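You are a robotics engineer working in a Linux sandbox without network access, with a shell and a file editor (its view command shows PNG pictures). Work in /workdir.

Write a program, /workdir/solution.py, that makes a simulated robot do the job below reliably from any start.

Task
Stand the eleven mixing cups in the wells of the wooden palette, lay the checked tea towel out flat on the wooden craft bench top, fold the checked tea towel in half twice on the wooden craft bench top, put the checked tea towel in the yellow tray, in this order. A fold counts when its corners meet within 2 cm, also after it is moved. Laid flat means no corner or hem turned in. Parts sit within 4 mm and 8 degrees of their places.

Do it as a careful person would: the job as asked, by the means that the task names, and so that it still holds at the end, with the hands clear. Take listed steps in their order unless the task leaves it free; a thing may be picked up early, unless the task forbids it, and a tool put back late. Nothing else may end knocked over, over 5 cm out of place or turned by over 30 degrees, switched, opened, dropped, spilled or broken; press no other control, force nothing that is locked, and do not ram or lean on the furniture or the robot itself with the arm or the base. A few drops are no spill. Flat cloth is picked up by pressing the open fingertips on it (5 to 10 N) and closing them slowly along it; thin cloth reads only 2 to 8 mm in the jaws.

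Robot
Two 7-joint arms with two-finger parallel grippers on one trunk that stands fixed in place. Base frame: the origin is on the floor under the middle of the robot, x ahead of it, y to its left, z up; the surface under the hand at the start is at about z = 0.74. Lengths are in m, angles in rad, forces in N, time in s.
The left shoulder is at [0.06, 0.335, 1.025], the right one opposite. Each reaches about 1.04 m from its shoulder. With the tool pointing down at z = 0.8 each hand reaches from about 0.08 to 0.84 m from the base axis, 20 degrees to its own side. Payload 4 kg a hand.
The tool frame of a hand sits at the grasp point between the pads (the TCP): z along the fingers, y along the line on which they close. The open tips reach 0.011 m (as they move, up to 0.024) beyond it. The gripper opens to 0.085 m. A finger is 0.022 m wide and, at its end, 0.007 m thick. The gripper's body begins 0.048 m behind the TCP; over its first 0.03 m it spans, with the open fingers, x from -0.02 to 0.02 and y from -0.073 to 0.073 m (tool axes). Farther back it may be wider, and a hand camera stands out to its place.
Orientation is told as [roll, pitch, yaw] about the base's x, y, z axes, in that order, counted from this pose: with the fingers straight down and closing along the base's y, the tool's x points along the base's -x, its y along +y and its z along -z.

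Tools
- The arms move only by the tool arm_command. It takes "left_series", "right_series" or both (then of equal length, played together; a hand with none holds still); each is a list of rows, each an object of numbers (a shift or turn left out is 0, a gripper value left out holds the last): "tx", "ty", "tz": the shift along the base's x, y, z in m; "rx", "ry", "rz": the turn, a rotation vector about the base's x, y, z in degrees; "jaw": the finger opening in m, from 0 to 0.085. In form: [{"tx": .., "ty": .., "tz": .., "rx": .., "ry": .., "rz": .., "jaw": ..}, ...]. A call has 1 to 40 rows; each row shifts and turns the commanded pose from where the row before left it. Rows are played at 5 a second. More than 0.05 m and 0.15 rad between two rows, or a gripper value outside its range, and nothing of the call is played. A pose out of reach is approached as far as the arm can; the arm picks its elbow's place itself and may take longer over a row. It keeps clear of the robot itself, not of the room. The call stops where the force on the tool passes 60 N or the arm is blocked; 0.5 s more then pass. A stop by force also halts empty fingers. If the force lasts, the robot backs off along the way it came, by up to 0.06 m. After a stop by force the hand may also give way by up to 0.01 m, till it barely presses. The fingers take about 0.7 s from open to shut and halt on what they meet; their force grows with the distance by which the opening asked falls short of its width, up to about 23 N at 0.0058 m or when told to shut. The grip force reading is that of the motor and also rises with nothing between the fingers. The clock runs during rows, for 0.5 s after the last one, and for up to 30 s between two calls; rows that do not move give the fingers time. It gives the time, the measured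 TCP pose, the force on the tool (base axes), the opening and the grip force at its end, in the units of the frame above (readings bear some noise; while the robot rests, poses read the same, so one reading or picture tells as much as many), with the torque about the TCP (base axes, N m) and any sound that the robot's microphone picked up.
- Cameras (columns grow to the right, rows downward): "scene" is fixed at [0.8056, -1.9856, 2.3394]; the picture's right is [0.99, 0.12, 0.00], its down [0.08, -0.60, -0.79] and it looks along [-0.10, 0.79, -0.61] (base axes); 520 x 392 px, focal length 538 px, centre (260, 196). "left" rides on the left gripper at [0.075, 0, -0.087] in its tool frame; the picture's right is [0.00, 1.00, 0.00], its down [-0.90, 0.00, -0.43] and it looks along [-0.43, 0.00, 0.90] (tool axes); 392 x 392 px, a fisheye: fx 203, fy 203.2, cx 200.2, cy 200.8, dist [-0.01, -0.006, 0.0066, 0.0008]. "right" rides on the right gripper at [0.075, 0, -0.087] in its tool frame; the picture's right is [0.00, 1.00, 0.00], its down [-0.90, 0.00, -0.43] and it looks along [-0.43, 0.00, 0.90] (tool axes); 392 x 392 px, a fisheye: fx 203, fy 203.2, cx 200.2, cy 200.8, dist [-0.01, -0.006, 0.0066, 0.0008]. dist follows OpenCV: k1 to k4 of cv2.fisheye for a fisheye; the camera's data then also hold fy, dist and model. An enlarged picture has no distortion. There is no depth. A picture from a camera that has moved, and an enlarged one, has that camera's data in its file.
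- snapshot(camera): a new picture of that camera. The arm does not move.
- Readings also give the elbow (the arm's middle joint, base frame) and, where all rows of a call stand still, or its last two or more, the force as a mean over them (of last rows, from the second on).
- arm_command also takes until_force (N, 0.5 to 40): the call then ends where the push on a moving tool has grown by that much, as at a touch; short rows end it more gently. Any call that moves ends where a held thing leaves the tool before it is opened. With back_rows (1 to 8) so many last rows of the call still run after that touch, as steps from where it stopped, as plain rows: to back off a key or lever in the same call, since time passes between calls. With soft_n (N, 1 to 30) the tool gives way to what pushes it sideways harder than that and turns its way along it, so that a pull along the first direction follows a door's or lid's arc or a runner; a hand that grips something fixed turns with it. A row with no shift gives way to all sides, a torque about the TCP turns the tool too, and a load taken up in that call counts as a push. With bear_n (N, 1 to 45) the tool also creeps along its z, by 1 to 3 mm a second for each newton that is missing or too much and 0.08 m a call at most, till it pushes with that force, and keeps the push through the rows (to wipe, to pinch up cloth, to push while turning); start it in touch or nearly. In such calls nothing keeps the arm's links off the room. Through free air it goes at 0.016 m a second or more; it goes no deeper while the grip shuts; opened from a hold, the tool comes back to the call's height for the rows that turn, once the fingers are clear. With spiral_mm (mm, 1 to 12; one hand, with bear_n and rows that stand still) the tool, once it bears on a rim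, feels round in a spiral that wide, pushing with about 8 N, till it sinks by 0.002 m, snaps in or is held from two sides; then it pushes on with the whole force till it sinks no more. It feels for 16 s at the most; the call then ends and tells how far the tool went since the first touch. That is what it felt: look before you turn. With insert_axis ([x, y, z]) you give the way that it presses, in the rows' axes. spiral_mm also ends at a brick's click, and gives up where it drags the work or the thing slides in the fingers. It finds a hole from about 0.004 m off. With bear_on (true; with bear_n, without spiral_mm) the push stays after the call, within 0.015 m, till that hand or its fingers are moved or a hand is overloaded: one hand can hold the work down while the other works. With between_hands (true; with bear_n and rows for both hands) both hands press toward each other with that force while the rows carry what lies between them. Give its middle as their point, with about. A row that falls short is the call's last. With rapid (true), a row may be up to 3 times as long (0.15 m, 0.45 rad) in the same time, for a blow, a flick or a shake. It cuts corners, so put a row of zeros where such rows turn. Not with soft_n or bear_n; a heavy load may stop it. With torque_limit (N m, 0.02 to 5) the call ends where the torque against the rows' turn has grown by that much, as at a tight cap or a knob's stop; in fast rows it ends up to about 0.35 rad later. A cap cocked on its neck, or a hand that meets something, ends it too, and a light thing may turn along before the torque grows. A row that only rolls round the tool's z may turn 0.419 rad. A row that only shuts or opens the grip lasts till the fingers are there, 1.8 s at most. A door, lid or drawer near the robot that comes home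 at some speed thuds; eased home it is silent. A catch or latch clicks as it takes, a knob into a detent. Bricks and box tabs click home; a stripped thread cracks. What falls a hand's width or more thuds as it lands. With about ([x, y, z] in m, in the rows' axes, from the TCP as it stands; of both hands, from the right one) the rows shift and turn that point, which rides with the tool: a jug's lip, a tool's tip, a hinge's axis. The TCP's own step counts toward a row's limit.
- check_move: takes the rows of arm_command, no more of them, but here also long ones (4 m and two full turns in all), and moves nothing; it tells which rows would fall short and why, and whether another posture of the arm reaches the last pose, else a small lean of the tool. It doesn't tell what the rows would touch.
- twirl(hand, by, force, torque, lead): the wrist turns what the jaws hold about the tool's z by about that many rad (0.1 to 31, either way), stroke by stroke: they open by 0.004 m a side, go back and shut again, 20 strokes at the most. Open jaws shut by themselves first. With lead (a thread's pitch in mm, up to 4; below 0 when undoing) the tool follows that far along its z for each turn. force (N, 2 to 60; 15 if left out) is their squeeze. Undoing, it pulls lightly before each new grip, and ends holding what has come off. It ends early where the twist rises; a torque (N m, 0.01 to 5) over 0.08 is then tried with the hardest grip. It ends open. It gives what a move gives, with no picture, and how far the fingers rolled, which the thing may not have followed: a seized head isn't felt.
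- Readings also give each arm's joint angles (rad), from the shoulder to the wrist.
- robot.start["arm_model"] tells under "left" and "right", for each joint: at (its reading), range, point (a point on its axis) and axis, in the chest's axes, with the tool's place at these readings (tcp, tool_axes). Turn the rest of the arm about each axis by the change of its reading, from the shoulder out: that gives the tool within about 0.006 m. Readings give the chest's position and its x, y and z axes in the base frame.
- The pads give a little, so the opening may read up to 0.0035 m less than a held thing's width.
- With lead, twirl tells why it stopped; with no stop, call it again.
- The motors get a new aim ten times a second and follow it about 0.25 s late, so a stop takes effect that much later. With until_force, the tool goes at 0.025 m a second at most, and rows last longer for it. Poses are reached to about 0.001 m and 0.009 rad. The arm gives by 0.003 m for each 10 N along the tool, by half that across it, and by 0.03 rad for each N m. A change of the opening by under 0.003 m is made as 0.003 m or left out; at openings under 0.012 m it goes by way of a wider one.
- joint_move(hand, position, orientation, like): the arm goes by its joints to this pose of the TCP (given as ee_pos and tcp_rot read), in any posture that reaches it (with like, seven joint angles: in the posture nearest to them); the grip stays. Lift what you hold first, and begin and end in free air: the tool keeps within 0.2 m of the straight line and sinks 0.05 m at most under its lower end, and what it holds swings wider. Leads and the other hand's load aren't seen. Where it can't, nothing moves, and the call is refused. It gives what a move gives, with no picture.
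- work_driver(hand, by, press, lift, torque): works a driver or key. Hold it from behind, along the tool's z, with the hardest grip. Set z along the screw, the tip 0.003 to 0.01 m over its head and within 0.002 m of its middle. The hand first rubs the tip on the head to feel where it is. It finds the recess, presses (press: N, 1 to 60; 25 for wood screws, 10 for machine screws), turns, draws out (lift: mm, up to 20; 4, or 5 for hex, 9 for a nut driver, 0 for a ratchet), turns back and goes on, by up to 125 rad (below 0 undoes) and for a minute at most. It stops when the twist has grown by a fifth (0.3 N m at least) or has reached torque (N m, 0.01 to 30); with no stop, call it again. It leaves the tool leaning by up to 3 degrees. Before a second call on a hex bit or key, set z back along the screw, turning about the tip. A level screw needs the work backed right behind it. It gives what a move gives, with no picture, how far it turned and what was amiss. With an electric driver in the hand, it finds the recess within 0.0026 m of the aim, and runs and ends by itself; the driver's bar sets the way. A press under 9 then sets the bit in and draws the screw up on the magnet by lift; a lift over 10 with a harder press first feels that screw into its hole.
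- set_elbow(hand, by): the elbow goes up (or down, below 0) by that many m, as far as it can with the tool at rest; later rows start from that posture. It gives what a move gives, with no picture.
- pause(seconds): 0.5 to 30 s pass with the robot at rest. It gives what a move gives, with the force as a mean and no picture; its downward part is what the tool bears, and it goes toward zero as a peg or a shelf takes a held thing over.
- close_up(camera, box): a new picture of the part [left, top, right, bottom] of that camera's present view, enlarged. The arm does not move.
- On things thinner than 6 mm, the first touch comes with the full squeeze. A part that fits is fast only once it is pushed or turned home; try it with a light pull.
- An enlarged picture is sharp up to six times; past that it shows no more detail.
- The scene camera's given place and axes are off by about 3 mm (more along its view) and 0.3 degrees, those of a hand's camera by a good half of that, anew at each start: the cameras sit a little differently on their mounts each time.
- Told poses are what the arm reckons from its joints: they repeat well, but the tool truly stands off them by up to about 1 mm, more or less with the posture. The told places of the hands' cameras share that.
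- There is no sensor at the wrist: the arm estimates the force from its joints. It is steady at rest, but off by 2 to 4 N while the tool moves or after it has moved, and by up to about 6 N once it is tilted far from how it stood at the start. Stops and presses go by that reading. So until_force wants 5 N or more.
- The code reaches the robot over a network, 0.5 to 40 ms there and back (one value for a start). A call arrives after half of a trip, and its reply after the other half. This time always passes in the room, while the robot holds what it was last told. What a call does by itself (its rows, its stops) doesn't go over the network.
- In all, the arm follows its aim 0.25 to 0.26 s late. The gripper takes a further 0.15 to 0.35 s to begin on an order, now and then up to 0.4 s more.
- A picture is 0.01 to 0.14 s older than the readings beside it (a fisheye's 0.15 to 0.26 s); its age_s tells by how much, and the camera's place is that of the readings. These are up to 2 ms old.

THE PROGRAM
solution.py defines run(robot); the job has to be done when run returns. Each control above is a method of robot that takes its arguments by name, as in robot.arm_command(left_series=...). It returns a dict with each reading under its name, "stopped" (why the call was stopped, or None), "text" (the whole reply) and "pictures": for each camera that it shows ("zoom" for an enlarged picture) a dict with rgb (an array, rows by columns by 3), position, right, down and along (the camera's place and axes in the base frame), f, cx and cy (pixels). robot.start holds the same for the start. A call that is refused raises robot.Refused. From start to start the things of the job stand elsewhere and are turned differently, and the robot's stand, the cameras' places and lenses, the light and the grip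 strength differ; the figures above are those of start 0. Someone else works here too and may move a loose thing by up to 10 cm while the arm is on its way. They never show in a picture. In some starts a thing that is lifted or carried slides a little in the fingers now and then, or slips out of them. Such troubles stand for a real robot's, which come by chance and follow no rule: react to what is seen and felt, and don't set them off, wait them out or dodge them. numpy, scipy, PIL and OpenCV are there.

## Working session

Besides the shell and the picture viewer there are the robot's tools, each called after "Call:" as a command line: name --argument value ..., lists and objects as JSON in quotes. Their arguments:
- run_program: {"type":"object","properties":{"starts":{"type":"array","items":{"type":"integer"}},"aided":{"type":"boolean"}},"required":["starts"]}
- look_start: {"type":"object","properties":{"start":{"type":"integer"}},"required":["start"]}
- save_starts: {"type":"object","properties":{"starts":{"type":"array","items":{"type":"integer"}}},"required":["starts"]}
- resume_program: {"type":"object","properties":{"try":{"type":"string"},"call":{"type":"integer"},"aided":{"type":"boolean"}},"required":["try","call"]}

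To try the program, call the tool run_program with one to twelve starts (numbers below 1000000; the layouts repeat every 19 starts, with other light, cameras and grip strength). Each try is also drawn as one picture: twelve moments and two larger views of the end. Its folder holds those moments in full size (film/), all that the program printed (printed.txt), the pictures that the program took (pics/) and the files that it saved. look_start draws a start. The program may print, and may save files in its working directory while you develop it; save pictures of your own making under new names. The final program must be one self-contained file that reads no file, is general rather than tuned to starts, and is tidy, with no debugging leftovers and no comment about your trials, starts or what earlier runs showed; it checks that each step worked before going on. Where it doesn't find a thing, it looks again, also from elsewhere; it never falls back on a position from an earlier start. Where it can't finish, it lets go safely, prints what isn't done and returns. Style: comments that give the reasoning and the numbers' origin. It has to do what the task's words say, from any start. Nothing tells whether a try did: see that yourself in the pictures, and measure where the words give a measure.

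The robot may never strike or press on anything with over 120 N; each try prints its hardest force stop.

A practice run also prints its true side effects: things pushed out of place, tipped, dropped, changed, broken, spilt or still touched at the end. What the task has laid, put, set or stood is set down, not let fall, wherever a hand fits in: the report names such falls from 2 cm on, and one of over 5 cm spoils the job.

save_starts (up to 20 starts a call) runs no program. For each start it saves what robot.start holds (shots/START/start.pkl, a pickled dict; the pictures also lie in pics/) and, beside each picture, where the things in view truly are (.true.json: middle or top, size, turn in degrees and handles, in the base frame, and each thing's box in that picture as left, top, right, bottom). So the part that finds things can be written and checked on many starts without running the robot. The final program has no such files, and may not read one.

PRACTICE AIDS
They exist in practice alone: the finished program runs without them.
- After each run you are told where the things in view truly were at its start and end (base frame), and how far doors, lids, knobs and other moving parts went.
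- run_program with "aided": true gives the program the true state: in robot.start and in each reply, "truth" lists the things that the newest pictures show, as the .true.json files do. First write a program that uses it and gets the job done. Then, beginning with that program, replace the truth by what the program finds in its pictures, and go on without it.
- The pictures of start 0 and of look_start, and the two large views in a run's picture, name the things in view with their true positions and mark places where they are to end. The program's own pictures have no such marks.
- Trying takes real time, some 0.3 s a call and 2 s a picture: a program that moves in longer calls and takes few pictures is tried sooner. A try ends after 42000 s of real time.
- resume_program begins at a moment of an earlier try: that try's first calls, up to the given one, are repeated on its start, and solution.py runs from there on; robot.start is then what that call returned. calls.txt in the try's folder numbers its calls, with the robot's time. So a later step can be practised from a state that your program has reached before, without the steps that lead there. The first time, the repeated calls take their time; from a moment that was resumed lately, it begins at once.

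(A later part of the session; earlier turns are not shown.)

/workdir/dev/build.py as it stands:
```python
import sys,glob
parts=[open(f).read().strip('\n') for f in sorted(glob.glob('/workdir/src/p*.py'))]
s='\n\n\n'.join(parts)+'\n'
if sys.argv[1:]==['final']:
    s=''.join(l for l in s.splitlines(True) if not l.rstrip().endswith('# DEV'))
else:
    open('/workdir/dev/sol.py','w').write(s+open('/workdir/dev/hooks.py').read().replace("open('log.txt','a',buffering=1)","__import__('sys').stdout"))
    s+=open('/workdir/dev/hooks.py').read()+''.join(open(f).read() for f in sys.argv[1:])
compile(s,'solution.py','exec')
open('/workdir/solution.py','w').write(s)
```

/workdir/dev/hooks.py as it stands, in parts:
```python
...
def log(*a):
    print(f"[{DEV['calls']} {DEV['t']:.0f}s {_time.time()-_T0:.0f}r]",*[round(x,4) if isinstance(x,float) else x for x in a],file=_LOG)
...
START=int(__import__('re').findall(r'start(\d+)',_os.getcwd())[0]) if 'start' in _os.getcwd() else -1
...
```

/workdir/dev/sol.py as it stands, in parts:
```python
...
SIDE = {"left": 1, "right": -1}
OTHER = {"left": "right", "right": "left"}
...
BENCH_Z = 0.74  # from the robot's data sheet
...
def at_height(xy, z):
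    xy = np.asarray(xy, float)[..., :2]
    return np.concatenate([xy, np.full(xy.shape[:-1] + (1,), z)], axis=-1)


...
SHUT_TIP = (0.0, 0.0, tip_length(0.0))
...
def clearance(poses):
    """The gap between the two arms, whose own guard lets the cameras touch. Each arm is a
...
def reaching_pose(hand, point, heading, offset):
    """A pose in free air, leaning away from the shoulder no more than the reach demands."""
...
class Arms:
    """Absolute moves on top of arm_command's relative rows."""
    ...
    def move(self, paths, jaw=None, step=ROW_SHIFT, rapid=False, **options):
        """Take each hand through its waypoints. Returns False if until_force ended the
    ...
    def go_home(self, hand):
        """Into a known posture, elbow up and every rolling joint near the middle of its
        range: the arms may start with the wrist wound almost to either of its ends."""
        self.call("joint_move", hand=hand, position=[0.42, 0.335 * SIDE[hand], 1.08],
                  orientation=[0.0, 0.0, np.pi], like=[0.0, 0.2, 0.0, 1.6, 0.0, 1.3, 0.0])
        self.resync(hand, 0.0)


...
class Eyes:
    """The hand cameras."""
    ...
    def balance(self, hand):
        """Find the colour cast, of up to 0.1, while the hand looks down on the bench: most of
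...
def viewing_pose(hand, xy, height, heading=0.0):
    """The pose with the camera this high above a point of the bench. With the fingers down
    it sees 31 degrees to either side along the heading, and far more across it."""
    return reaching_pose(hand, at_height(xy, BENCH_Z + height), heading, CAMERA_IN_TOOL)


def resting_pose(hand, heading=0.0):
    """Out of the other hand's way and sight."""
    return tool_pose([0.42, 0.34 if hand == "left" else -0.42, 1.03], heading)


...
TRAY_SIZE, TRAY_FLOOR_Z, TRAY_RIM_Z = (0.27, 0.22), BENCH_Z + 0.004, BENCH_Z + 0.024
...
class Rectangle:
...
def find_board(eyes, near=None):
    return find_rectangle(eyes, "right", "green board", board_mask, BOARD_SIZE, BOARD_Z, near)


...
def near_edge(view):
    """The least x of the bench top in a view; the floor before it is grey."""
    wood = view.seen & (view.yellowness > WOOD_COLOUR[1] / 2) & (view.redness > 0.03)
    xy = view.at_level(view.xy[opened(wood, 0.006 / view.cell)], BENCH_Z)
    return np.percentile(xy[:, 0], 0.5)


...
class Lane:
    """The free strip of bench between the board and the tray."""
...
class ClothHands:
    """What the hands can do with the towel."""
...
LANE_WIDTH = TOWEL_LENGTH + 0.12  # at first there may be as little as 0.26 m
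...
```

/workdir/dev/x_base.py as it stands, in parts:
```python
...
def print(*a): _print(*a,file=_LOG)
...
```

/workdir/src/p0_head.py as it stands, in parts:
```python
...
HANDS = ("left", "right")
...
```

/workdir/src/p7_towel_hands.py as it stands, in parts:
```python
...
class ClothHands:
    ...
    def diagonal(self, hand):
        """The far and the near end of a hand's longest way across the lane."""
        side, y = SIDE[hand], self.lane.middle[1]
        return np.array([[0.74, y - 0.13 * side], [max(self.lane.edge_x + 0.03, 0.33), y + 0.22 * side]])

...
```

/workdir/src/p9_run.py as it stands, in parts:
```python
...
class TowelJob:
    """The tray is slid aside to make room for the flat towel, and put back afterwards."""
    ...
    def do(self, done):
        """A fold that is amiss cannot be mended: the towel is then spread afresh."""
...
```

```bash
cd /workdir; cat > dev/y7.py <<'EOF'

# towel only on the layouts with no cup in the lane (starts >= 600), else the whole job
_run=run
def run(robot):
    import traceback
    DEV['budget']=BUDGET
    try:
        if START>=600 and START%19 in (1,2,4,5,6,8,9,11,16,18):
            eyes=Eyes(Arms(robot))
            for h in HANDS[::-1]: eyes.arms.go_home(h); eyes.balance(h)
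            eyes.arms.move({"left": resting_pose("left")}, rapid=True)
            board,view=find_board(eyes)
            DEV['towel']=TowelJob(eyes,board,near_edge(view)); DEV['towel'].do(set())
        else: _run(robot)
        log('DONE')
        while _time.time()-_T0<BUDGET-1000: DEV['towel'].do(set())
    except OutOfTime: log('END budget')
    except Exception: log('CRASH',traceback.format_exc()); raise
BUDGET=1000
EOF
python3 dev/build.py dev/y7.py; for s in 609 614; do N=400 timeout 500 python3 dev/mock.py $s > /tmp/m$s.txt 2>&1 & done; wait; for s in 609 614; do grep -v "TRUE\|look\|tray\|tips" /tmp/m$s.txt | cut -c1-150 | tail -32; done
```

```text
[80 95s 29r]   lifted [0.003, 0.003]
[81 98s 29r]   VARIANT lay 2
[91 108s 36r] sides 0.9982 [0.2904 0.2934 0.3861 0.3862] [0.36, 0.05, 0.05, 0.36]
[92 108s 36r] == by hem 0.317 1 [(0.04, 0.049), (0.04, 0.049)]
[95 116s 36r] pinched [('left', array([0.3829, 0.0769]), 0.003, array([0, 0, 0]), 0.7669394833876698), ('right', array([0.7042, 0.0775]), 0.003, array
[96 117s 36r]   lifted [0.003, 0.003]
[97 122s 36r]   VARIANT lay 2
[107 131s 43r] sides 1.0071 [0.2936 0.2938 0.3913 0.3915] [0.05, 0.07, 0.05, 0.05]
[107 131s 43r] FLAT
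[107 131s 43r] == fold 1 -87.9854
[107 131s 43r]   middle [-0.0003 -0.0002] 0.0384
[107 131s 43r]   middle [ 0.001  -0.0001] 0.0346
[108 131s 43r]   ridge [('left', array([ 0.6498, -0.0364]), -178, 0), ('right', array([ 0.4375, -0.0437]), 2, 0)]
[111 139s 43r] pinched [('left', array([ 0.6498, -0.0364]), 0.003, array([0, 0, 0]), 0.7669394833876698), ('right', array([ 0.4375, -0.0437]), 0.003, 
[112 140s 43r]   lifted [0.003, 0.003]
[126 156s 53r] RESULT [195. 195.] share 0.499 body [ 0. -1.] box [ 0. -0.]
[126 156s 53r]   middle [ 0.0008 -0.    ] 0.0354
[126 156s 53r] == fold 2 [-0.0016 -0.0001]
[126 156s 53r]   VARIANT w2 0.064
[127 156s 53r]   ridge [('left', array([ 0.531 , -0.0378]), 2, 0), ('right', array([ 0.4009, -0.0424]), 182, -10)]
[130 165s 53r] pinched [('left', array([ 0.531 , -0.0378]), 0.003, array([0, 0, 0]), 0.7641172453077638), ('right', array([ 0.4009, -0.0424]), 0.003, 
[131 166s 53r]   lifted [0.003, 0.003]
[147 181s 66r] RESULT [147. 195. 245.] share 0.243 body [-2. -3.] box [-2. -3.]
[170 199s 76r] RESULT [147. 195. 245.] share 0.243 body [-2. -3.] box [-2. -3.]
[170 199s 76r] == carry
[170 199s 76r]   VARIANT depth3 0.04
[171 199s 76r]   ridge [('left', array([0.5297, 0.0046]), 2, 0), ('right', array([0.4006, 0.0001]), 182, -10)]
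[178 208s 79r] clamped [(0.003, array([0, 0, 0])), (0.003, array([0, 0, 0]))]
[190 220s 86r] RESULT [147. 195. 244.] share 0.227 body [-7. -9.] box [-8. -9.]
[213 237s 97r] RESULT [146. 195. 244.] share 0.227 body [-7. -8.] box [-8. -9.]
[213 237s 97r] DONE
mock time 237.3999999999998
[80 94s 30r]   lifted [0.003, 0.003]
[81 98s 30r]   VARIANT lay 0
[91 107s 37r] sides 0.9932 [0.2904 0.2931 0.3847 0.3848] [0.36, 0.05, 0.05, 0.36]
[92 107s 37r] == by hem 0.317 1 [(0.04, 0.049), (0.04, 0.049)]
[95 115s 37r] pinched [('left', array([0.383 , 0.1773]), 0.003, array([0, 0, 0]), 0.7669394833876698), ('right', array([0.7041, 0.1775]), 0.003, array
[96 116s 37r]   lifted [0.003, 0.003]
[97 121s 37r]   VARIANT lay 0
[107 130s 44r] sides 1.007 [0.2936 0.2938 0.3912 0.3913] [0.05, 0.06, 0.05, 0.05]
[107 130s 44r] FLAT
[107 130s 44r] == fold 1 -88.0098
[107 130s 44r]   middle [-0.0003 -0.0002] 0.0412
[107 130s 44r]   middle [ 0.001 -0.   ] 0.0345
[108 130s 44r]   ridge [('left', array([0.6498, 0.0637]), -178, 0), ('right', array([0.4375, 0.0562]), 2, 0)]
[111 138s 44r] pinched [('left', array([0.6498, 0.0637]), 0.003, array([0, 0, 0]), 0.7669394833876698), ('right', array([0.4375, 0.0562]), 0.003, arra
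[112 139s 44r]   lifted [0.003, 0.003]
[126 154s 55r] RESULT [195. 195.] share 0.499 body [-0. -1.] box [ 1. -0.]
[126 154s 55r]   middle [ 0.0008 -0.0001] 0.0358
[126 154s 55r] == fold 2 [-0.0016 -0.0002]
[126 154s 55r]   VARIANT w2 0.064
[127 154s 55r]   ridge [('left', array([ 0.5311, -0.0118]), 2, 0), ('right', array([ 0.401 , -0.0164]), 182, -10)]
[130 164s 55r] pinched [('left', array([ 0.5311, -0.0118]), 0.003, array([0, 0, 0]), 0.7641172453077638), ('right', array([ 0.401 , -0.0164]), 0.003, 
[131 165s 55r]   lifted [0.003, 0.003]
[147 179s 68r] RESULT [147. 195. 245.] share 0.243 body [-2. -3.] box [-2. -3.]
[170 198s 79r] RESULT [147. 195. 245.] share 0.243 body [-2. -3.] box [-2. -3.]
[170 198s 79r] == carry
[170 198s 79r]   VARIANT depth3 0.04
[171 198s 79r]   ridge [('left', array([0.5297, 0.0306]), 2, 0), ('right', array([0.4006, 0.0261]), 182, -10)]
[178 206s 81r] clamped [(0.003, array([0, 0, 0])), (0.003, array([0, 0, 0]))]
[190 219s 89r] RESULT [146. 195. 244.] share 0.227 body [-7. -9.] box [-7. -9.]
[213 236s 100r] RESULT [146. 196. 245.] share 0.228 body [-7. -9.] box [-7. -8.]
[213 236s 100r] DONE
mock time 235.99999999999983
```

```bash
cd /workdir; python3 - <<'EOF'
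import sys; sys.path.insert(0,'/workdir/dev')
from sol import *
for ex,ry in((0.345,-0.195),(0.345,-0.345),(0.195,-0.295),(0.245,-0.245)):
    lane=Lane(ex,ry,Rectangle(np.array([0.55,ry+LANE_WIDTH+0.11]),0,TRAY_SIZE))
    class E: arms=None
    H=ClothHands(E,lane); o=[]
    for h in HANDS:
        s,e=H.diagonal(h)
        for hd in(-90,90):
            P={h:reaching_pose(h,at_height(e,BENCH_Z+0.13),hd*SIDE[h],SHUT_TIP),OTHER[h]:viewing_pose(OTHER[h],(s+e)/2,0.33,90*SIDE[h])}
            o.append((h,hd,round(clearance(P),3),P[h][4:].round()))
    print(ex,ry,o)
EOF
sed -i 's/^BUDGET=.*/BUDGET=4200/' dev/y7.py; python3 dev/build.py dev/y7.py
```

```text
0.345 -0.195 [('left', -90, 0.163, array([-0., -0.])), ('left', 90, 0.181, array([-0., -0.])), ('right', -90, 0.163, array([ 0., -0.])), ('right', 90, 0.181, array([ 0., -0.]))]
0.345 -0.345 [('left', -90, 0.163, array([-0., -0.])), ('left', 90, 0.181, array([-0., -0.])), ('right', -90, 0.163, array([ 0., -0.])), ('right', 90, 0.181, array([ 0., -0.]))]
0.195 -0.295 [('left', -90, 0.179, array([-0., -0.])), ('left', 90, 0.196, array([-0., -0.])), ('right', -90, 0.179, array([ 0., -0.])), ('right', 90, 0.196, array([ 0., -0.]))]
0.245 -0.245 [('left', -90, 0.179, array([-0., -0.])), ('left', 90, 0.196, array([-0., -0.])), ('right', -90, 0.179, array([ 0., -0.])), ('right', 90, 0.196, array([ 0., -0.]))]
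```

Call:
run_program --starts '[609,610,612,613,614,616,617,619,624,626,633,588]' --aided true

```text
start 609: the program ran to its end; ended at 392 s after 252 calls; force stops 0; side effects: towel tray was pushed out of place; picture: runs/027_start609/film.png
truly, at the start (base frame, m): mixing cup middle [0.463, -0.306, 0.764], turned 117.0 degrees; mixing cup middle [0.418, -0.397, 0.764], turned -90.0 degrees; mixing cup middle [0.418, -0.463, 0.764], turned -90.0 degrees; mixing cup middle [0.416, -0.52, 0.764], turned 84.0 degrees; mixing cup middle [0.608, -0.579, 0.758], turned -169.0 degrees; mixing cup middle [0.474, -0.43, 0.764], turned -90.0 degrees; mixing cup middle [0.474, -0.496, 0.764], turned -90.0 degrees; mixing cup middle [0.355, -0.315, 0.756], turned -91.0 degrees; mixing cup middle [0.53, -0.397, 0.764], turned -90.0 degrees; mixing cup middle [0.53, -0.463, 0.764], turned -90.0 degrees; mixing cup middle [0.53, -0.529, 0.764], turned -90.0 degrees; checked tea towel middle [0.646, -0.134, 0.757], its own corners [[0.622, -0.179, 0.741], [0.564, -0.06, 0.741], [0.603, -0.065, 0.759], [0.772, -0.184, 0.741]], 29% lying open; wooden craft bench top top [0.745, -0.105, 0.74], turned -90.0 degrees; towel tray top [0.544, 0.139, 0.744], turned -90.0 degrees; yellow tray middle [0.544, 0.139, 0.752], turned -90.0 degrees; cup board middle [0.56, -0.43, 0.748], turned -90.0 degrees
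truly, at the end (base frame, m): mixing cup middle [0.463, -0.306, 0.764], turned 117.0 degrees; mixing cup middle [0.418, -0.397, 0.764], turned -90.0 degrees; mixing cup middle [0.418, -0.463, 0.764], turned -90.0 degrees; mixing cup middle [0.416, -0.52, 0.764], turned 84.0 degrees; mixing cup middle [0.608, -0.579, 0.758], turned -169.0 degrees; mixing cup middle [0.474, -0.43, 0.764], turned -90.0 degrees; mixing cup middle [0.474, -0.496, 0.764], turned -90.0 degrees; mixing cup middle [0.355, -0.315, 0.756], turned -91.0 degrees; mixing cup middle [0.53, -0.397, 0.764], turned -90.0 degrees; mixing cup middle [0.53, -0.463, 0.764], turned -90.0 degrees; mixing cup middle [0.53, -0.529, 0.764], turned -90.0 degrees; checked tea towel middle [0.646, 0.054, 0.761], its own corners [[0.523, -0.064, 0.741], [0.614, 0.029, 0.762], [0.639, 0.008, 0.758], [0.708, 0.096, 0.772]], 24% lying open; wooden craft bench top top [0.745, -0.105, 0.74], turned -90.0 degrees; towel tray top [0.544, 0.328, 0.744], turned -90.0 degrees; yellow tray middle [0.544, 0.328, 0.752], turned -90.0 degrees
Trying again, because the right hand holds no cloth.
Trying again, because the corners of a fold do not meet.

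start 610: the program ran to its end; ended at 395 s after 267 calls; force stops 0; side effects: towel tray was pushed out of place; picture: runs/027_start610/film.png
truly, at the start (base frame, m): mixing cup middle [0.368, -0.381, 0.764], turned -90.0 degrees; mixing cup middle [0.368, -0.447, 0.764], turned -90.0 degrees; mixing cup middle [0.336, -0.522, 0.764], turned 130.0 degrees; mixing cup middle [0.368, -0.579, 0.764], turned -90.0 degrees; mixing cup middle [0.424, -0.414, 0.764], turned -90.0 degrees; mixing cup middle [0.424, -0.48, 0.764], turned -90.0 degrees; mixing cup middle [0.424, -0.546, 0.764], turned -90.0 degrees; mixing cup middle [0.427, -0.349, 0.764], turned -12.0 degrees; mixing cup middle [0.48, -0.447, 0.764], turned -90.0 degrees; mixing cup middle [0.48, -0.513, 0.764], turned -90.0 degrees; mixing cup middle [0.474, -0.596, 0.764], turned -4.0 degrees; checked tea towel middle [0.599, -0.192, 0.761], its own corners [[0.572, -0.221, 0.741], [0.534, -0.131, 0.776], [0.591, -0.073, 0.741], [0.679, -0.295, 0.741]], 28% lying open; wooden craft bench top top [0.695, -0.155, 0.74], turned -90.0 degrees; towel tray top [0.519, 0.185, 0.744], turned -82.0 degrees; cup board middle [0.51, -0.48, 0.748], turned -90.0 degrees; wooden palette middle [0.6, -0.48, 0.758], turned -90.0 degrees
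truly, at the end (base frame, m): mixing cup middle [0.368, -0.381, 0.764], turned -90.0 degrees; mixing cup middle [0.336, -0.522, 0.764], turned 130.0 degrees; mixing cup middle [0.368, -0.579, 0.764], turned -90.0 degrees; mixing cup middle [0.424, -0.414, 0.764], turned -90.0 degrees; mixing cup middle [0.424, -0.48, 0.764], turned -90.0 degrees; mixing cup middle [0.424, -0.546, 0.764], turned -90.0 degrees; mixing cup middle [0.427, -0.349, 0.764], turned -12.0 degrees; mixing cup middle [0.48, -0.447, 0.764], turned -90.0 degrees; mixing cup middle [0.48, -0.513, 0.764], turned -90.0 degrees; mixing cup middle [0.474, -0.596, 0.764], turned -4.0 degrees; checked tea towel middle [0.591, -0.112, 0.743], its own corners [[0.45, -0.312, 0.741], [0.452, 0.081, 0.742], [0.718, 0.084, 0.744], [0.72, -0.29, 0.741]], 90% lying open; wooden craft bench top top [0.695, -0.155, 0.74], turned -90.0 degrees; towel tray top [0.519, 0.277, 0.744], turned -90.0 degrees; yellow tray middle [0.519, 0.277, 0.752], turned -90.0 degrees

start 612: the program ran to its end; ended at 331 s after 226 calls; force stops 0; side effects: none; picture: runs/027_start612/film.png
truly, at the start (base frame, m): mixing cup middle [0.355, -0.293, 0.756], turned 95.0 degrees; mixing cup middle [0.45, -0.326, 0.764], turned -92.0 degrees; mixing cup middle [0.407, -0.406, 0.764], turned 35.0 degrees; mixing cup middle [0.393, -0.484, 0.764], turned -5.0 degrees; mixing cup middle [0.472, -0.266, 0.764], turned -44.0 degrees; mixing cup middle [0.478, -0.398, 0.764], turned 11.0 degrees; mixing cup middle [0.471, -0.491, 0.764], turned 134.0 degrees; mixing cup middle [0.53, -0.281, 0.764], turned -90.0 degrees; mixing cup middle [0.53, -0.347, 0.764], turned -90.0 degrees; mixing cup middle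 [0.53, -0.413, 0.764], turned -90.0 degrees; mixing cup middle [0.53, -0.479, 0.764], turned -90.0 degrees; checked tea towel middle [0.58, -0.103, 0.755], its own corners [[0.546, -0.114, 0.741], [0.549, 0.009, 0.742], [0.574, -0.009, 0.766], [0.675, -0.221, 0.741]], 31% lying open; wooden craft bench top top [0.745, -0.055, 0.74], turned -90.0 degrees; towel tray top [0.562, 0.213, 0.744], turned -103.0 degrees; cup board middle [0.56, -0.38, 0.748], turned -90.0 degrees; yellow tray middle [0.562, 0.213, 0.752], turned -103.0 degrees
truly, at the end (base frame, m): mixing cup middle [0.355, -0.293, 0.756], turned 95.0 degrees; mixing cup middle [0.45, -0.326, 0.764], turned -92.0 degrees; mixing cup middle [0.407, -0.406, 0.764], turned 35.0 degrees; mixing cup middle [0.393, -0.484, 0.764], turned -5.0 degrees; mixing cup middle [0.472, -0.266, 0.764], turned -44.0 degrees; mixing cup middle [0.478, -0.398, 0.764], turned 11.0 degrees; mixing cup middle [0.471, -0.491, 0.764], turned 134.0 degrees; mixing cup middle [0.53, -0.281, 0.764], turned -90.0 degrees; mixing cup middle [0.53, -0.347, 0.764], turned -90.0 degrees; mixing cup middle [0.53, -0.413, 0.764], turned -90.0 degrees; mixing cup middle [0.53, -0.479, 0.764], turned -90.0 degrees; checked tea towel middle [0.559, 0.224, 0.748], its own corners [[0.448, 0.188, 0.747], [0.451, 0.183, 0.75], [0.443, 0.207, 0.745], [0.445, 0.195, 0.747]], 26% lying open; wooden craft bench top top [0.745, -0.055, 0.74], turned -90.0 degrees; towel tray top [0.562, 0.214, 0.744], turned -103.0 degrees; yellow tray middle [0.562, 0.214, 0.752], turned -103.0 degrees; cup board middle [0.56, -0.38, 0.748], turned -90.0 degrees
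Trying again, because the right hand holds no cloth.

start 613: the program ran to its end; ended at 368 s after 210 calls; force stops 0; side effects: towel tray was pushed out of place; picture: runs/027_start613/film.png
truly, at the start (base frame, m): mixing cup middle [0.368, -0.331, 0.764], turned -90.0 degrees; mixing cup middle [0.368, -0.397, 0.764], turned -90.0 degrees; mixing cup middle [0.336, -0.478, 0.764], turned -91.0 degrees; mixing cup middle [0.368, -0.529, 0.764], turned -90.0 degrees; mixing cup middle [0.422, -0.309, 0.764], turned -26.0 degrees; mixing cup middle [0.428, -0.379, 0.764], turned -16.0 degrees; mixing cup middle [0.416, -0.549, 0.764], turned 102.0 degrees; mixing cup middle [0.48, -0.331, 0.764], turned -90.0 degrees; mixing cup middle [0.48, -0.397, 0.764], turned -90.0 degrees; mixing cup middle [0.417, -0.488, 0.764], turned 96.0 degrees; mixing cup middle [0.48, -0.529, 0.764], turned -90.0 degrees; checked tea towel middle [0.54, -0.084, 0.758], its own corners [[0.523, -0.113, 0.741], [0.479, 0.004, 0.741], [0.54, 0.028, 0.741], [0.642, -0.193, 0.741]], 28% lying open; wooden craft bench top top [0.695, -0.105, 0.74], turned -90.0 degrees; towel tray top [0.502, 0.22, 0.744], turned -77.0 degrees; cup board middle [0.51, -0.43, 0.748], turned -90.0 degrees; wooden palette middle [0.6, -0.43, 0.758], turned -90.0 degrees
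truly, at the end (base frame, m): mixing cup middle [0.368, -0.331, 0.764], turned -90.0 degrees; mixing cup middle [0.368, -0.397, 0.764], turned -90.0 degrees; mixing cup middle [0.336, -0.478, 0.764], turned -91.0 degrees; mixing cup middle [0.368, -0.529, 0.764], turned -90.0 degrees; mixing cup middle [0.422, -0.309, 0.764], turned -26.0 degrees; mixing cup middle [0.428, -0.379, 0.764], turned -16.0 degrees; mixing cup middle [0.416, -0.549, 0.764], turned 102.0 degrees; mixing cup middle [0.48, -0.331, 0.764], turned -90.0 degrees; mixing cup middle [0.48, -0.397, 0.764], turned -90.0 degrees; mixing cup middle [0.417, -0.488, 0.764], turned 96.0 degrees; mixing cup middle [0.48, -0.529, 0.764], turned -90.0 degrees; checked tea towel middle [0.657, -0.028, 0.746], its own corners [[0.662, 0.221, 0.747], [0.539, -0.108, 0.741], [0.683, -0.275, 0.754], [0.553, 0.03, 0.761]], 42% lying open; wooden craft bench top top [0.695, -0.105, 0.74], turned -90.0 degrees; towel tray top [0.501, 0.324, 0.744], turned -90.0 degrees; yellow tray middle [0.501, 0.324, 0.752], turned -90.0 degrees

start 614: the program ran to its end; ended at 305 s after 212 calls; force stops 0; side effects: none; picture: runs/027_start614/film.png
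truly, at the start (base frame, m): mixing cup middle [0.37, -0.241, 0.758], turned -164.0 degrees; mixing cup middle [0.418, -0.297, 0.764], turned -90.0 degrees; mixing cup middle [0.429, -0.344, 0.764], turned -93.0 degrees; mixing cup middle [0.418, -0.429, 0.764], turned -90.0 degrees; mixing cup middle [0.476, -0.244, 0.764], turned -93.0 degrees; mixing cup middle [0.474, -0.33, 0.764], turned -90.0 degrees; mixing cup middle [0.474, -0.396, 0.764], turned -90.0 degrees; mixing cup middle [0.459, -0.493, 0.756], turned 177.0 degrees; mixing cup middle [0.53, -0.297, 0.764], turned -90.0 degrees; mixing cup middle [0.53, -0.363, 0.764], turned -90.0 degrees; mixing cup middle [0.53, -0.429, 0.764], turned -90.0 degrees; checked tea towel middle [0.577, -0.058, 0.756], its own corners [[0.531, -0.104, 0.741], [0.517, 0.024, 0.741], [0.614, 0.053, 0.741], [0.62, -0.137, 0.741]], 29% lying open; towel tray top [0.552, 0.28, 0.744], turned -86.0 degrees; cup board middle [0.56, -0.33, 0.748], turned -90.0 degrees; wooden palette middle [0.65, -0.33, 0.758], turned -90.0 degrees; yellow tray middle [0.552, 0.28, 0.752], turned -86.0 degrees
truly, at the end (base frame, m): mixing cup middle [0.37, -0.241, 0.758], turned -164.0 degrees; mixing cup middle [0.418, -0.297, 0.764], turned -90.0 degrees; mixing cup middle [0.429, -0.344, 0.764], turned -93.0 degrees; mixing cup middle [0.418, -0.429, 0.764], turned -90.0 degrees; mixing cup middle [0.476, -0.244, 0.764], turned -93.0 degrees; mixing cup middle [0.474, -0.33, 0.764], turned -90.0 degrees; mixing cup middle [0.474, -0.396, 0.764], turned -90.0 degrees; mixing cup middle [0.459, -0.493, 0.756], turned 177.0 degrees; mixing cup middle [0.53, -0.297, 0.764], turned -90.0 degrees; mixing cup middle [0.53, -0.363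, 0.764], turned -90.0 degrees; mixing cup middle [0.53, -0.429, 0.764], turned -90.0 degrees; checked tea towel middle [0.55, 0.289, 0.749], its own corners [[0.461, 0.217, 0.746], [0.465, 0.216, 0.747], [0.462, 0.213, 0.748], [0.469, 0.205, 0.748]], 25% lying open; wooden craft bench top top [0.745, -0.005, 0.74], turned -90.0 degrees; towel tray top [0.555, 0.281, 0.744], turned -86.0 degrees; yellow tray middle [0.555, 0.281, 0.752], turned -86.0 degrees; cup board middle [0.56, -0.33, 0.748], turned -90.0 degrees

start 616: the program ran to its end; ended at 354 s after 232 calls; force stops 0; side effects: towel tray was pushed out of place; picture: runs/027_start616/film.png
truly, at the start (base frame, m): mixing cup middle [0.413, -0.396, 0.764], turned -87.0 degrees; mixing cup middle [0.418, -0.447, 0.764], turned -90.0 degrees; mixing cup middle [0.418, -0.513, 0.764], turned -90.0 degrees; mixing cup middle [0.418, -0.579, 0.764], turned -90.0 degrees; mixing cup middle [0.474, -0.414, 0.764], turned -90.0 degrees; mixing cup middle [0.474, -0.48, 0.764], turned -90.0 degrees; mixing cup middle [0.474, -0.546, 0.764], turned -90.0 degrees; mixing cup middle [0.539, -0.359, 0.764], turned 171.0 degrees; mixing cup middle [0.534, -0.467, 0.764], turned -54.0 degrees; mixing cup middle [0.469, -0.598, 0.764], turned -20.0 degrees; mixing cup middle [0.53, -0.579, 0.764], turned -90.0 degrees; checked tea towel middle [0.652, -0.198, 0.759], its own corners [[0.615, -0.238, 0.741], [0.587, -0.115, 0.741], [0.631, -0.101, 0.741], [0.739, -0.264, 0.741]], 32% lying open; wooden craft bench top top [0.745, -0.155, 0.74], turned -90.0 degrees; towel tray top [0.614, 0.078, 0.744], turned -119.0 degrees; yellow tray middle [0.614, 0.078, 0.752], turned -119.0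 degrees; cup board middle [0.56, -0.48, 0.748], turned -90.0 degrees
truly, at the end (base frame, m): mixing cup middle [0.413, -0.396, 0.764], turned -87.0 degrees; mixing cup middle [0.418, -0.447, 0.764], turned -90.0 degrees; mixing cup middle [0.418, -0.513, 0.764], turned -90.0 degrees; mixing cup middle [0.418, -0.579, 0.764], turned -90.0 degrees; mixing cup middle [0.474, -0.414, 0.764], turned -90.0 degrees; mixing cup middle [0.474, -0.48, 0.764], turned -90.0 degrees; mixing cup middle [0.474, -0.546, 0.764], turned -90.0 degrees; mixing cup middle [0.539, -0.359, 0.764], turned 171.0 degrees; mixing cup middle [0.534, -0.467, 0.764], turned -54.0 degrees; mixing cup middle [0.469, -0.598, 0.764], turned -20.0 degrees; mixing cup middle [0.53, -0.579, 0.764], turned -90.0 degrees; checked tea towel middle [0.468, -0.128, 0.744], its own corners [[0.378, -0.187, 0.741], [0.381, -0.195, 0.741], [0.358, -0.201, 0.741], [0.38, -0.191, 0.745]], 28% lying open; wooden craft bench top top [0.745, -0.155, 0.74], turned -90.0 degrees; towel tray top [0.616, 0.276, 0.744], turned -90.0 degrees; yellow tray middle [0.616, 0.276, 0.752], turned -90.0 degrees
Trying again, because stopped in row 2 (right hand): the held thing left the tool; the commanded pose is now the measured one.
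Trying again, because the corners of a fold do not meet.

start 617: the program ran to its end; ended at 414 s after 273 calls; force stops 0; side effects: towel tray was pushed out of place; picture: runs/027_start617/film.png
truly, at the start (base frame, m): mixing cup middle [0.318, -0.331, 0.764], turned -90.0 degrees; mixing cup middle [0.318, -0.397, 0.764], turned -90.0 degrees; mixing cup middle [0.254, -0.47, 0.756], turned -90.0 degrees; mixing cup middle [0.318, -0.529, 0.764], turned -90.0 degrees; mixing cup middle [0.374, -0.324, 0.764], turned 180.0 degrees; mixing cup middle [0.441, -0.506, 0.764], turned 73.0 degrees; mixing cup middle [0.374, -0.496, 0.764], turned -90.0 degrees; mixing cup middle [0.43, -0.296, 0.764], turned 91.0 degrees; mixing cup middle [0.43, -0.397, 0.764], turned -90.0 degrees; mixing cup middle [0.42, -0.45, 0.764], turned -179.0 degrees; mixing cup middle [0.389, -0.548, 0.764], turned 99.0 degrees; checked tea towel middle [0.537, -0.16, 0.757], its own corners [[0.498, -0.223, 0.741], [0.468, -0.081, 0.741], [0.525, -0.078, 0.741], [0.665, -0.237, 0.741]], 32% lying open; wooden craft bench top top [0.645, -0.105, 0.74], turned -90.0 degrees; towel tray top [0.43, 0.187, 0.744], turned -87.0 degrees; yellow tray middle [0.43, 0.187, 0.752], turned -87.0 degrees; cup board middle [0.46, -0.43, 0.748], turned -90.0 degrees
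truly, at the end (base frame, m): mixing cup middle [0.318, -0.331, 0.764], turned -90.0 degrees; mixing cup middle [0.318, -0.397, 0.764], turned -90.0 degrees; mixing cup middle [0.254, -0.47, 0.756], turned -90.0 degrees; mixing cup middle [0.318, -0.529, 0.764], turned -90.0 degrees; mixing cup middle [0.374, -0.324, 0.764], turned 180.0 degrees; mixing cup middle [0.441, -0.506, 0.764], turned 73.0 degrees; mixing cup middle [0.374, -0.496, 0.764], turned -90.0 degrees; mixing cup middle [0.436, -0.268, 0.756], turned 174.0 degrees; mixing cup middle [0.43, -0.397, 0.764], turned -90.0 degrees; mixing cup middle [0.42, -0.45, 0.764], turned -179.0 degrees; mixing cup middle [0.389, -0.548, 0.764], turned 99.0 degrees; checked tea towel middle [0.651, -0.029, 0.745], its own corners [[0.593, -0.226, 0.747], [0.584, 0.158, 0.742], [0.553, 0.144, 0.746], [0.674, -0.151, 0.742]], 46% lying open; wooden craft bench top top [0.645, -0.105, 0.74], turned -90.0 degrees; towel tray top [0.43, 0.326, 0.744], turned -90.0 degrees; yellow tray middle [0.43, 0.326, 0.752], turned -90.0 degrees
Trying again, because the corners of a fold do not meet.

start 619: the program ran to its end; ended at 432 s after 271 calls; force stops 0; side effects: towel tray was pushed out of place; picture: runs/027_start619/film.png
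truly, at the start (base frame, m): mixing cup middle [0.368, -0.381, 0.764], turned -90.0 degrees; mixing cup middle [0.304, -0.443, 0.756], turned -91.0 degrees; mixing cup middle [0.372, -0.501, 0.764], turned 5.0 degrees; mixing cup middle [0.368, -0.579, 0.764], turned -90.0 degrees; mixing cup middle [0.424, -0.414, 0.764], turned -90.0 degrees; mixing cup middle [0.424, -0.48, 0.764], turned -90.0 degrees; mixing cup middle [0.424, -0.546, 0.764], turned -90.0 degrees; mixing cup middle [0.421, -0.363, 0.764], turned -1.0 degrees; mixing cup middle [0.48, -0.447, 0.764], turned -90.0 degrees; mixing cup middle [0.48, -0.513, 0.764], turned -90.0 degrees; mixing cup middle [0.48, -0.579, 0.764], turned -90.0 degrees; checked tea towel middle [0.561, -0.141, 0.757], its own corners [[0.527, -0.194, 0.745], [0.498, -0.045, 0.741], [0.529, -0.031, 0.758], [0.681, -0.23, 0.741]], 31% lying open; wooden craft bench top top [0.695, -0.155, 0.74], turned -90.0 degrees; towel tray top [0.507, 0.115, 0.744], turned -62.0 degrees; cup board middle [0.51, -0.48, 0.748], turned -90.0 degrees; wooden palette middle [0.6, -0.48, 0.758], turned -90.0 degrees
truly, at the end (base frame, m): mixing cup middle [0.368, -0.381, 0.764], turned -90.0 degrees; mixing cup middle [0.372, -0.501, 0.764], turned 5.0 degrees; mixing cup middle [0.368, -0.579, 0.764], turned -90.0 degrees; mixing cup middle [0.424, -0.414, 0.764], turned -90.0 degrees; mixing cup middle [0.424, -0.48, 0.764], turned -90.0 degrees; mixing cup middle [0.424, -0.546, 0.764], turned -90.0 degrees; mixing cup middle [0.421, -0.363, 0.764], turned -1.0 degrees; mixing cup middle [0.48, -0.447, 0.764], turned -90.0 degrees; mixing cup middle [0.48, -0.513, 0.764], turned -90.0 degrees; mixing cup middle [0.48, -0.579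, 0.764], turned -90.0 degrees; checked tea towel middle [0.644, -0.043, 0.746], its own corners [[0.537, -0.098, 0.741], [0.651, 0.171, 0.748], [0.472, 0.022, 0.744], [0.719, -0.277, 0.741]], 53% lying open; wooden craft bench top top [0.695, -0.155, 0.74], turned -90.0 degrees; towel tray top [0.508, 0.276, 0.744], turned -90.0 degrees; yellow tray middle [0.508, 0.276, 0.752], turned -90.0 degrees
Trying again, because the corners of a fold do not meet.

start 624: the program ran to its end; ended at 468 s after 305 calls; force stops 0; side effects: towel tray was pushed out of place; picture: runs/027_start624/film.png
truly, at the start (base frame, m): mixing cup middle [0.206, -0.328, 0.756], turned -88.0 degrees; mixing cup middle [0.268, -0.397, 0.764], turned -90.0 degrees; mixing cup middle [0.247, -0.505, 0.764], turned -130.0 degrees; mixing cup middle [0.384, -0.521, 0.764], turned 14.0 degrees; mixing cup middle [0.316, -0.333, 0.764], turned 92.0 degrees; mixing cup middle [0.324, -0.43, 0.764], turned -90.0 degrees; mixing cup middle [0.324, -0.496, 0.764], turned -90.0 degrees; mixing cup middle [0.38, -0.331, 0.764], turned -90.0 degrees; mixing cup middle [0.38, -0.397, 0.764], turned -90.0 degrees; mixing cup middle [0.38, -0.463, 0.764], turned -90.0 degrees; mixing cup middle [0.322, -0.547, 0.764], turned 3.0 degrees; checked tea towel middle [0.484, -0.094, 0.758], its own corners [[0.461, -0.132, 0.741], [0.429, 0.01, 0.741], [0.45, 0.005, 0.747], [0.591, -0.184, 0.741]], 31% lying open; wooden craft bench top top [0.595, -0.105, 0.74], turned -90.0 degrees; towel tray top [0.371, 0.213, 0.744], turned -83.0 degrees; wooden palette middle [0.5, -0.43, 0.758], turned -90.0 degrees; cup board middle [0.41, -0.43, 0.748], turned -90.0 degrees
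truly, at the end (base frame, m): mixing cup middle [0.206, -0.328, 0.756], turned -88.0 degrees; mixing cup middle [0.268, -0.397, 0.764], turned -90.0 degrees; mixing cup middle [0.247, -0.505, 0.764], turned -130.0 degrees; mixing cup middle [0.384, -0.521, 0.764], turned 14.0 degrees; mixing cup middle [0.316, -0.333, 0.764], turned 92.0 degrees; mixing cup middle [0.324, -0.43, 0.764], turned -90.0 degrees; mixing cup middle [0.324, -0.496, 0.764], turned -90.0 degrees; mixing cup middle [0.38, -0.331, 0.764], turned -90.0 degrees; mixing cup middle [0.38, -0.397, 0.764], turned -90.0 degrees; mixing cup middle [0.38, -0.463, 0.764], turned -90.0 degrees; mixing cup middle [0.322, -0.547, 0.764], turned 3.0 degrees; checked tea towel middle [0.376, 0.333, 0.748], its own corners [[0.29, 0.266, 0.759], [0.296, 0.256, 0.747], [0.28, 0.251, 0.745], [0.272, 0.281, 0.745]], 28% lying open; wooden craft bench top top [0.595, -0.105, 0.74], turned -90.0 degrees; towel tray top [0.372, 0.33, 0.744], turned -90.0 degrees; cup board middle [0.41, -0.43, 0.748], turned -90.0 degrees; wooden palette middle [0.5, -0.43, 0.758], turned -90.0 degrees
Trying again, because stopped in row 12 (right hand): the held thing left the tool; the commanded pose is now the measured one.
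Trying again, because the corners of a fold do not meet.

start 626: the program ran to its end; ended at 399 s after 263 calls; force stops 0; side effects: towel tray was pushed out of place; picture: runs/027_start626/film.png
truly, at the start (base frame, m): mixing cup middle [0.318, -0.281, 0.764], turned -90.0 degrees; mixing cup middle [0.318, -0.347, 0.764], turned -90.0 degrees; mixing cup middle [0.293, -0.404, 0.764], turned 103.0 degrees; mixing cup middle [0.256, -0.49, 0.756], turned 91.0 degrees; mixing cup middle [0.374, -0.314, 0.764], turned -90.0 degrees; mixing cup middle [0.374, -0.38, 0.764], turned -90.0 degrees; mixing cup middle [0.37, -0.488, 0.764], turned -123.0 degrees; mixing cup middle [0.43, -0.281, 0.764], turned -90.0 degrees; mixing cup middle [0.43, -0.347, 0.764], turned -90.0 degrees; mixing cup middle [0.43, -0.413, 0.764], turned -90.0 degrees; mixing cup middle [0.43, -0.479, 0.764], turned -90.0 degrees; checked tea towel middle [0.485, -0.006, 0.756], its own corners [[0.465, -0.048, 0.741], [0.43, 0.086, 0.741], [0.453, 0.09, 0.757], [0.607, -0.096, 0.741]], 28% lying open; wooden craft bench top top [0.645, -0.055, 0.74], turned -90.0 degrees; towel tray top [0.488, 0.254, 0.744], turned -74.0 degrees; yellow tray middle [0.488, 0.254, 0.752], turned -74.0 degrees; cup board middle [0.46, -0.38, 0.748], turned -90.0 degrees
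truly, at the end (base frame, m): mixing cup middle [0.318, -0.281, 0.764], turned -90.0 degrees; mixing cup middle [0.318, -0.347, 0.764], turned -90.0 degrees; mixing cup middle [0.293, -0.404, 0.764], turned 103.0 degrees; mixing cup middle [0.256, -0.49, 0.756], turned 91.0 degrees; mixing cup middle [0.374, -0.314, 0.764], turned -90.0 degrees; mixing cup middle [0.374, -0.38, 0.764], turned -90.0 degrees; mixing cup middle [0.37, -0.488, 0.764], turned -123.0 degrees; mixing cup middle [0.43, -0.281, 0.764], turned -90.0 degrees; mixing cup middle [0.43, -0.347, 0.764], turned -90.0 degrees; mixing cup middle [0.43, -0.413, 0.764], turned -90.0 degrees; mixing cup middle [0.43, -0.479, 0.764], turned -90.0 degrees; checked tea towel middle [0.459, -0.02, 0.743], its own corners [[0.344, 0.114, 0.741], [0.346, 0.105, 0.741], [0.399, -0.183, 0.741], [0.382, -0.173, 0.744]], 51% lying open; wooden craft bench top top [0.645, -0.055, 0.74], turned -90.0 degrees; towel tray top [0.487, 0.379, 0.744], turned -90.0 degrees; yellow tray middle [0.487, 0.379, 0.752], turned -90.0 degrees
Trying again, because stopped in row 15 (right hand): the held thing left the tool; the commanded pose is now the measured one.
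Trying again, because the corners of a fold do not meet.

start 633: the program ran to its end; ended at 414 s after 301 calls; force stops 0; side effects: none; picture: runs/027_start633/film.png
truly, at the start (base frame, m): mixing cup middle [0.37, -0.241, 0.758], turned -164.0 degrees; mixing cup middle [0.418, -0.297, 0.764], turned -90.0 degrees; mixing cup middle [0.429, -0.344, 0.764], turned -93.0 degrees; mixing cup middle [0.418, -0.429, 0.764], turned -90.0 degrees; mixing cup middle [0.476, -0.244, 0.764], turned -93.0 degrees; mixing cup middle [0.474, -0.33, 0.764], turned -90.0 degrees; mixing cup middle [0.474, -0.396, 0.764], turned -90.0 degrees; mixing cup middle [0.459, -0.493, 0.756], turned 177.0 degrees; mixing cup middle [0.53, -0.297, 0.764], turned -90.0 degrees; mixing cup middle [0.53, -0.363, 0.764], turned -90.0 degrees; mixing cup middle [0.53, -0.429, 0.764], turned -90.0 degrees; checked tea towel middle [0.577, -0.058, 0.756], its own corners [[0.531, -0.104, 0.741], [0.517, 0.024, 0.741], [0.614, 0.052, 0.741], [0.62, -0.138, 0.741]], 29% lying open; towel tray top [0.552, 0.279, 0.744], turned -86.0 degrees; cup board middle [0.56, -0.33, 0.748], turned -90.0 degrees; yellow tray middle [0.552, 0.279, 0.752], turned -86.0 degrees; wooden palette middle [0.65, -0.33, 0.758], turned -90.0 degrees
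truly, at the end (base frame, m): mixing cup middle [0.37, -0.241, 0.758], turned -164.0 degrees; mixing cup middle [0.418, -0.297, 0.764], turned -90.0 degrees; mixing cup middle [0.429, -0.344, 0.764], turned -93.0 degrees; mixing cup middle [0.418, -0.429, 0.764], turned -90.0 degrees; mixing cup middle [0.476, -0.244, 0.764], turned -93.0 degrees; mixing cup middle [0.474, -0.33, 0.764], turned -90.0 degrees; mixing cup middle [0.474, -0.396, 0.764], turned -90.0 degrees; mixing cup middle [0.459, -0.493, 0.756], turned 177.0 degrees; mixing cup middle [0.53, -0.297, 0.764], turned -90.0 degrees; mixing cup middle [0.53, -0.363, 0.764], turned -90.0 degrees; mixing cup middle [0.53, -0.429, 0.764], turned -90.0 degrees; checked tea towel middle [0.554, 0.282, 0.748], its own corners [[0.467, 0.21, 0.745], [0.472, 0.201, 0.745], [0.471, 0.193, 0.745], [0.47, 0.2, 0.749]], 26% lying open; towel tray top [0.555, 0.283, 0.744], turned -86.0 degrees; yellow tray middle [0.555, 0.283, 0.752], turned -86.0 degrees; cup board middle [0.56, -0.33, 0.748], turned -90.0 degrees; wooden palette middle [0.65, -0.33, 0.758], turned -90.0 degrees

start 588: the program ran to its end; ended at 540 s after 372 calls; force stops 0; side effects: towel tray was pushed out of place; picture: runs/027_start588/film.png
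truly, at the start (base frame, m): mixing cup middle [0.318, -0.281, 0.764], turned -90.0 degrees; mixing cup middle [0.318, -0.347, 0.764], turned -90.0 degrees; mixing cup middle [0.293, -0.404, 0.764], turned 103.0 degrees; mixing cup middle [0.256, -0.49, 0.756], turned 91.0 degrees; mixing cup middle [0.374, -0.314, 0.764], turned -90.0 degrees; mixing cup middle [0.374, -0.38, 0.764], turned -90.0 degrees; mixing cup middle [0.37, -0.488, 0.764], turned -123.0 degrees; mixing cup middle [0.43, -0.281, 0.764], turned -90.0 degrees; mixing cup middle [0.43, -0.347, 0.764], turned -90.0 degrees; mixing cup middle [0.43, -0.413, 0.764], turned -90.0 degrees; mixing cup middle [0.43, -0.479, 0.764], turned -90.0 degrees; checked tea towel middle [0.485, -0.006, 0.756], its own corners [[0.465, -0.048, 0.741], [0.43, 0.086, 0.741], [0.453, 0.09, 0.757], [0.607, -0.096, 0.741]], 28% lying open; wooden craft bench top top [0.645, -0.055, 0.74], turned -90.0 degrees; towel tray top [0.488, 0.254, 0.744], turned -74.0 degrees; wooden palette middle [0.55, -0.38, 0.758], turned -90.0 degrees; yellow tray middle [0.488, 0.254, 0.752], turned -74.0 degrees
truly, at the end (base frame, m): mixing cup middle [0.502, -0.457, 0.769], turned -90.0 degrees; mixing cup middle [0.501, -0.405, 0.769], turned -90.0 degrees; mixing cup middle [0.502, -0.354, 0.769], turned 105.0 degrees; mixing cup middle [0.5, -0.304, 0.769], turned -109.0 degrees; mixing cup middle [0.55, -0.431, 0.769], turned -90.0 degrees; mixing cup middle [0.55, -0.379, 0.769], turned -90.0 degrees; mixing cup middle [0.55, -0.327, 0.769], turned -123.0 degrees; mixing cup middle [0.597, -0.353, 0.769], turned -90.0 degrees; mixing cup middle [0.598, -0.301, 0.769], turned -90.0 degrees; mixing cup middle [0.597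, -0.405, 0.769], turned -90.0 degrees; mixing cup middle [0.598, -0.457, 0.769], turned -89.0 degrees; checked tea towel middle [0.666, 0.005, 0.748], its own corners [[0.703, -0.113, 0.744], [0.517, 0.116, 0.741], [0.663, 0.237, 0.75], [0.646, -0.088, 0.741]], 44% lying open; wooden craft bench top top [0.645, -0.055, 0.74], turned -90.0 degrees; towel tray top [0.487, 0.38, 0.744], turned -90.0 degrees; yellow tray middle [0.487, 0.38, 0.752], turned -90.0 degrees
```

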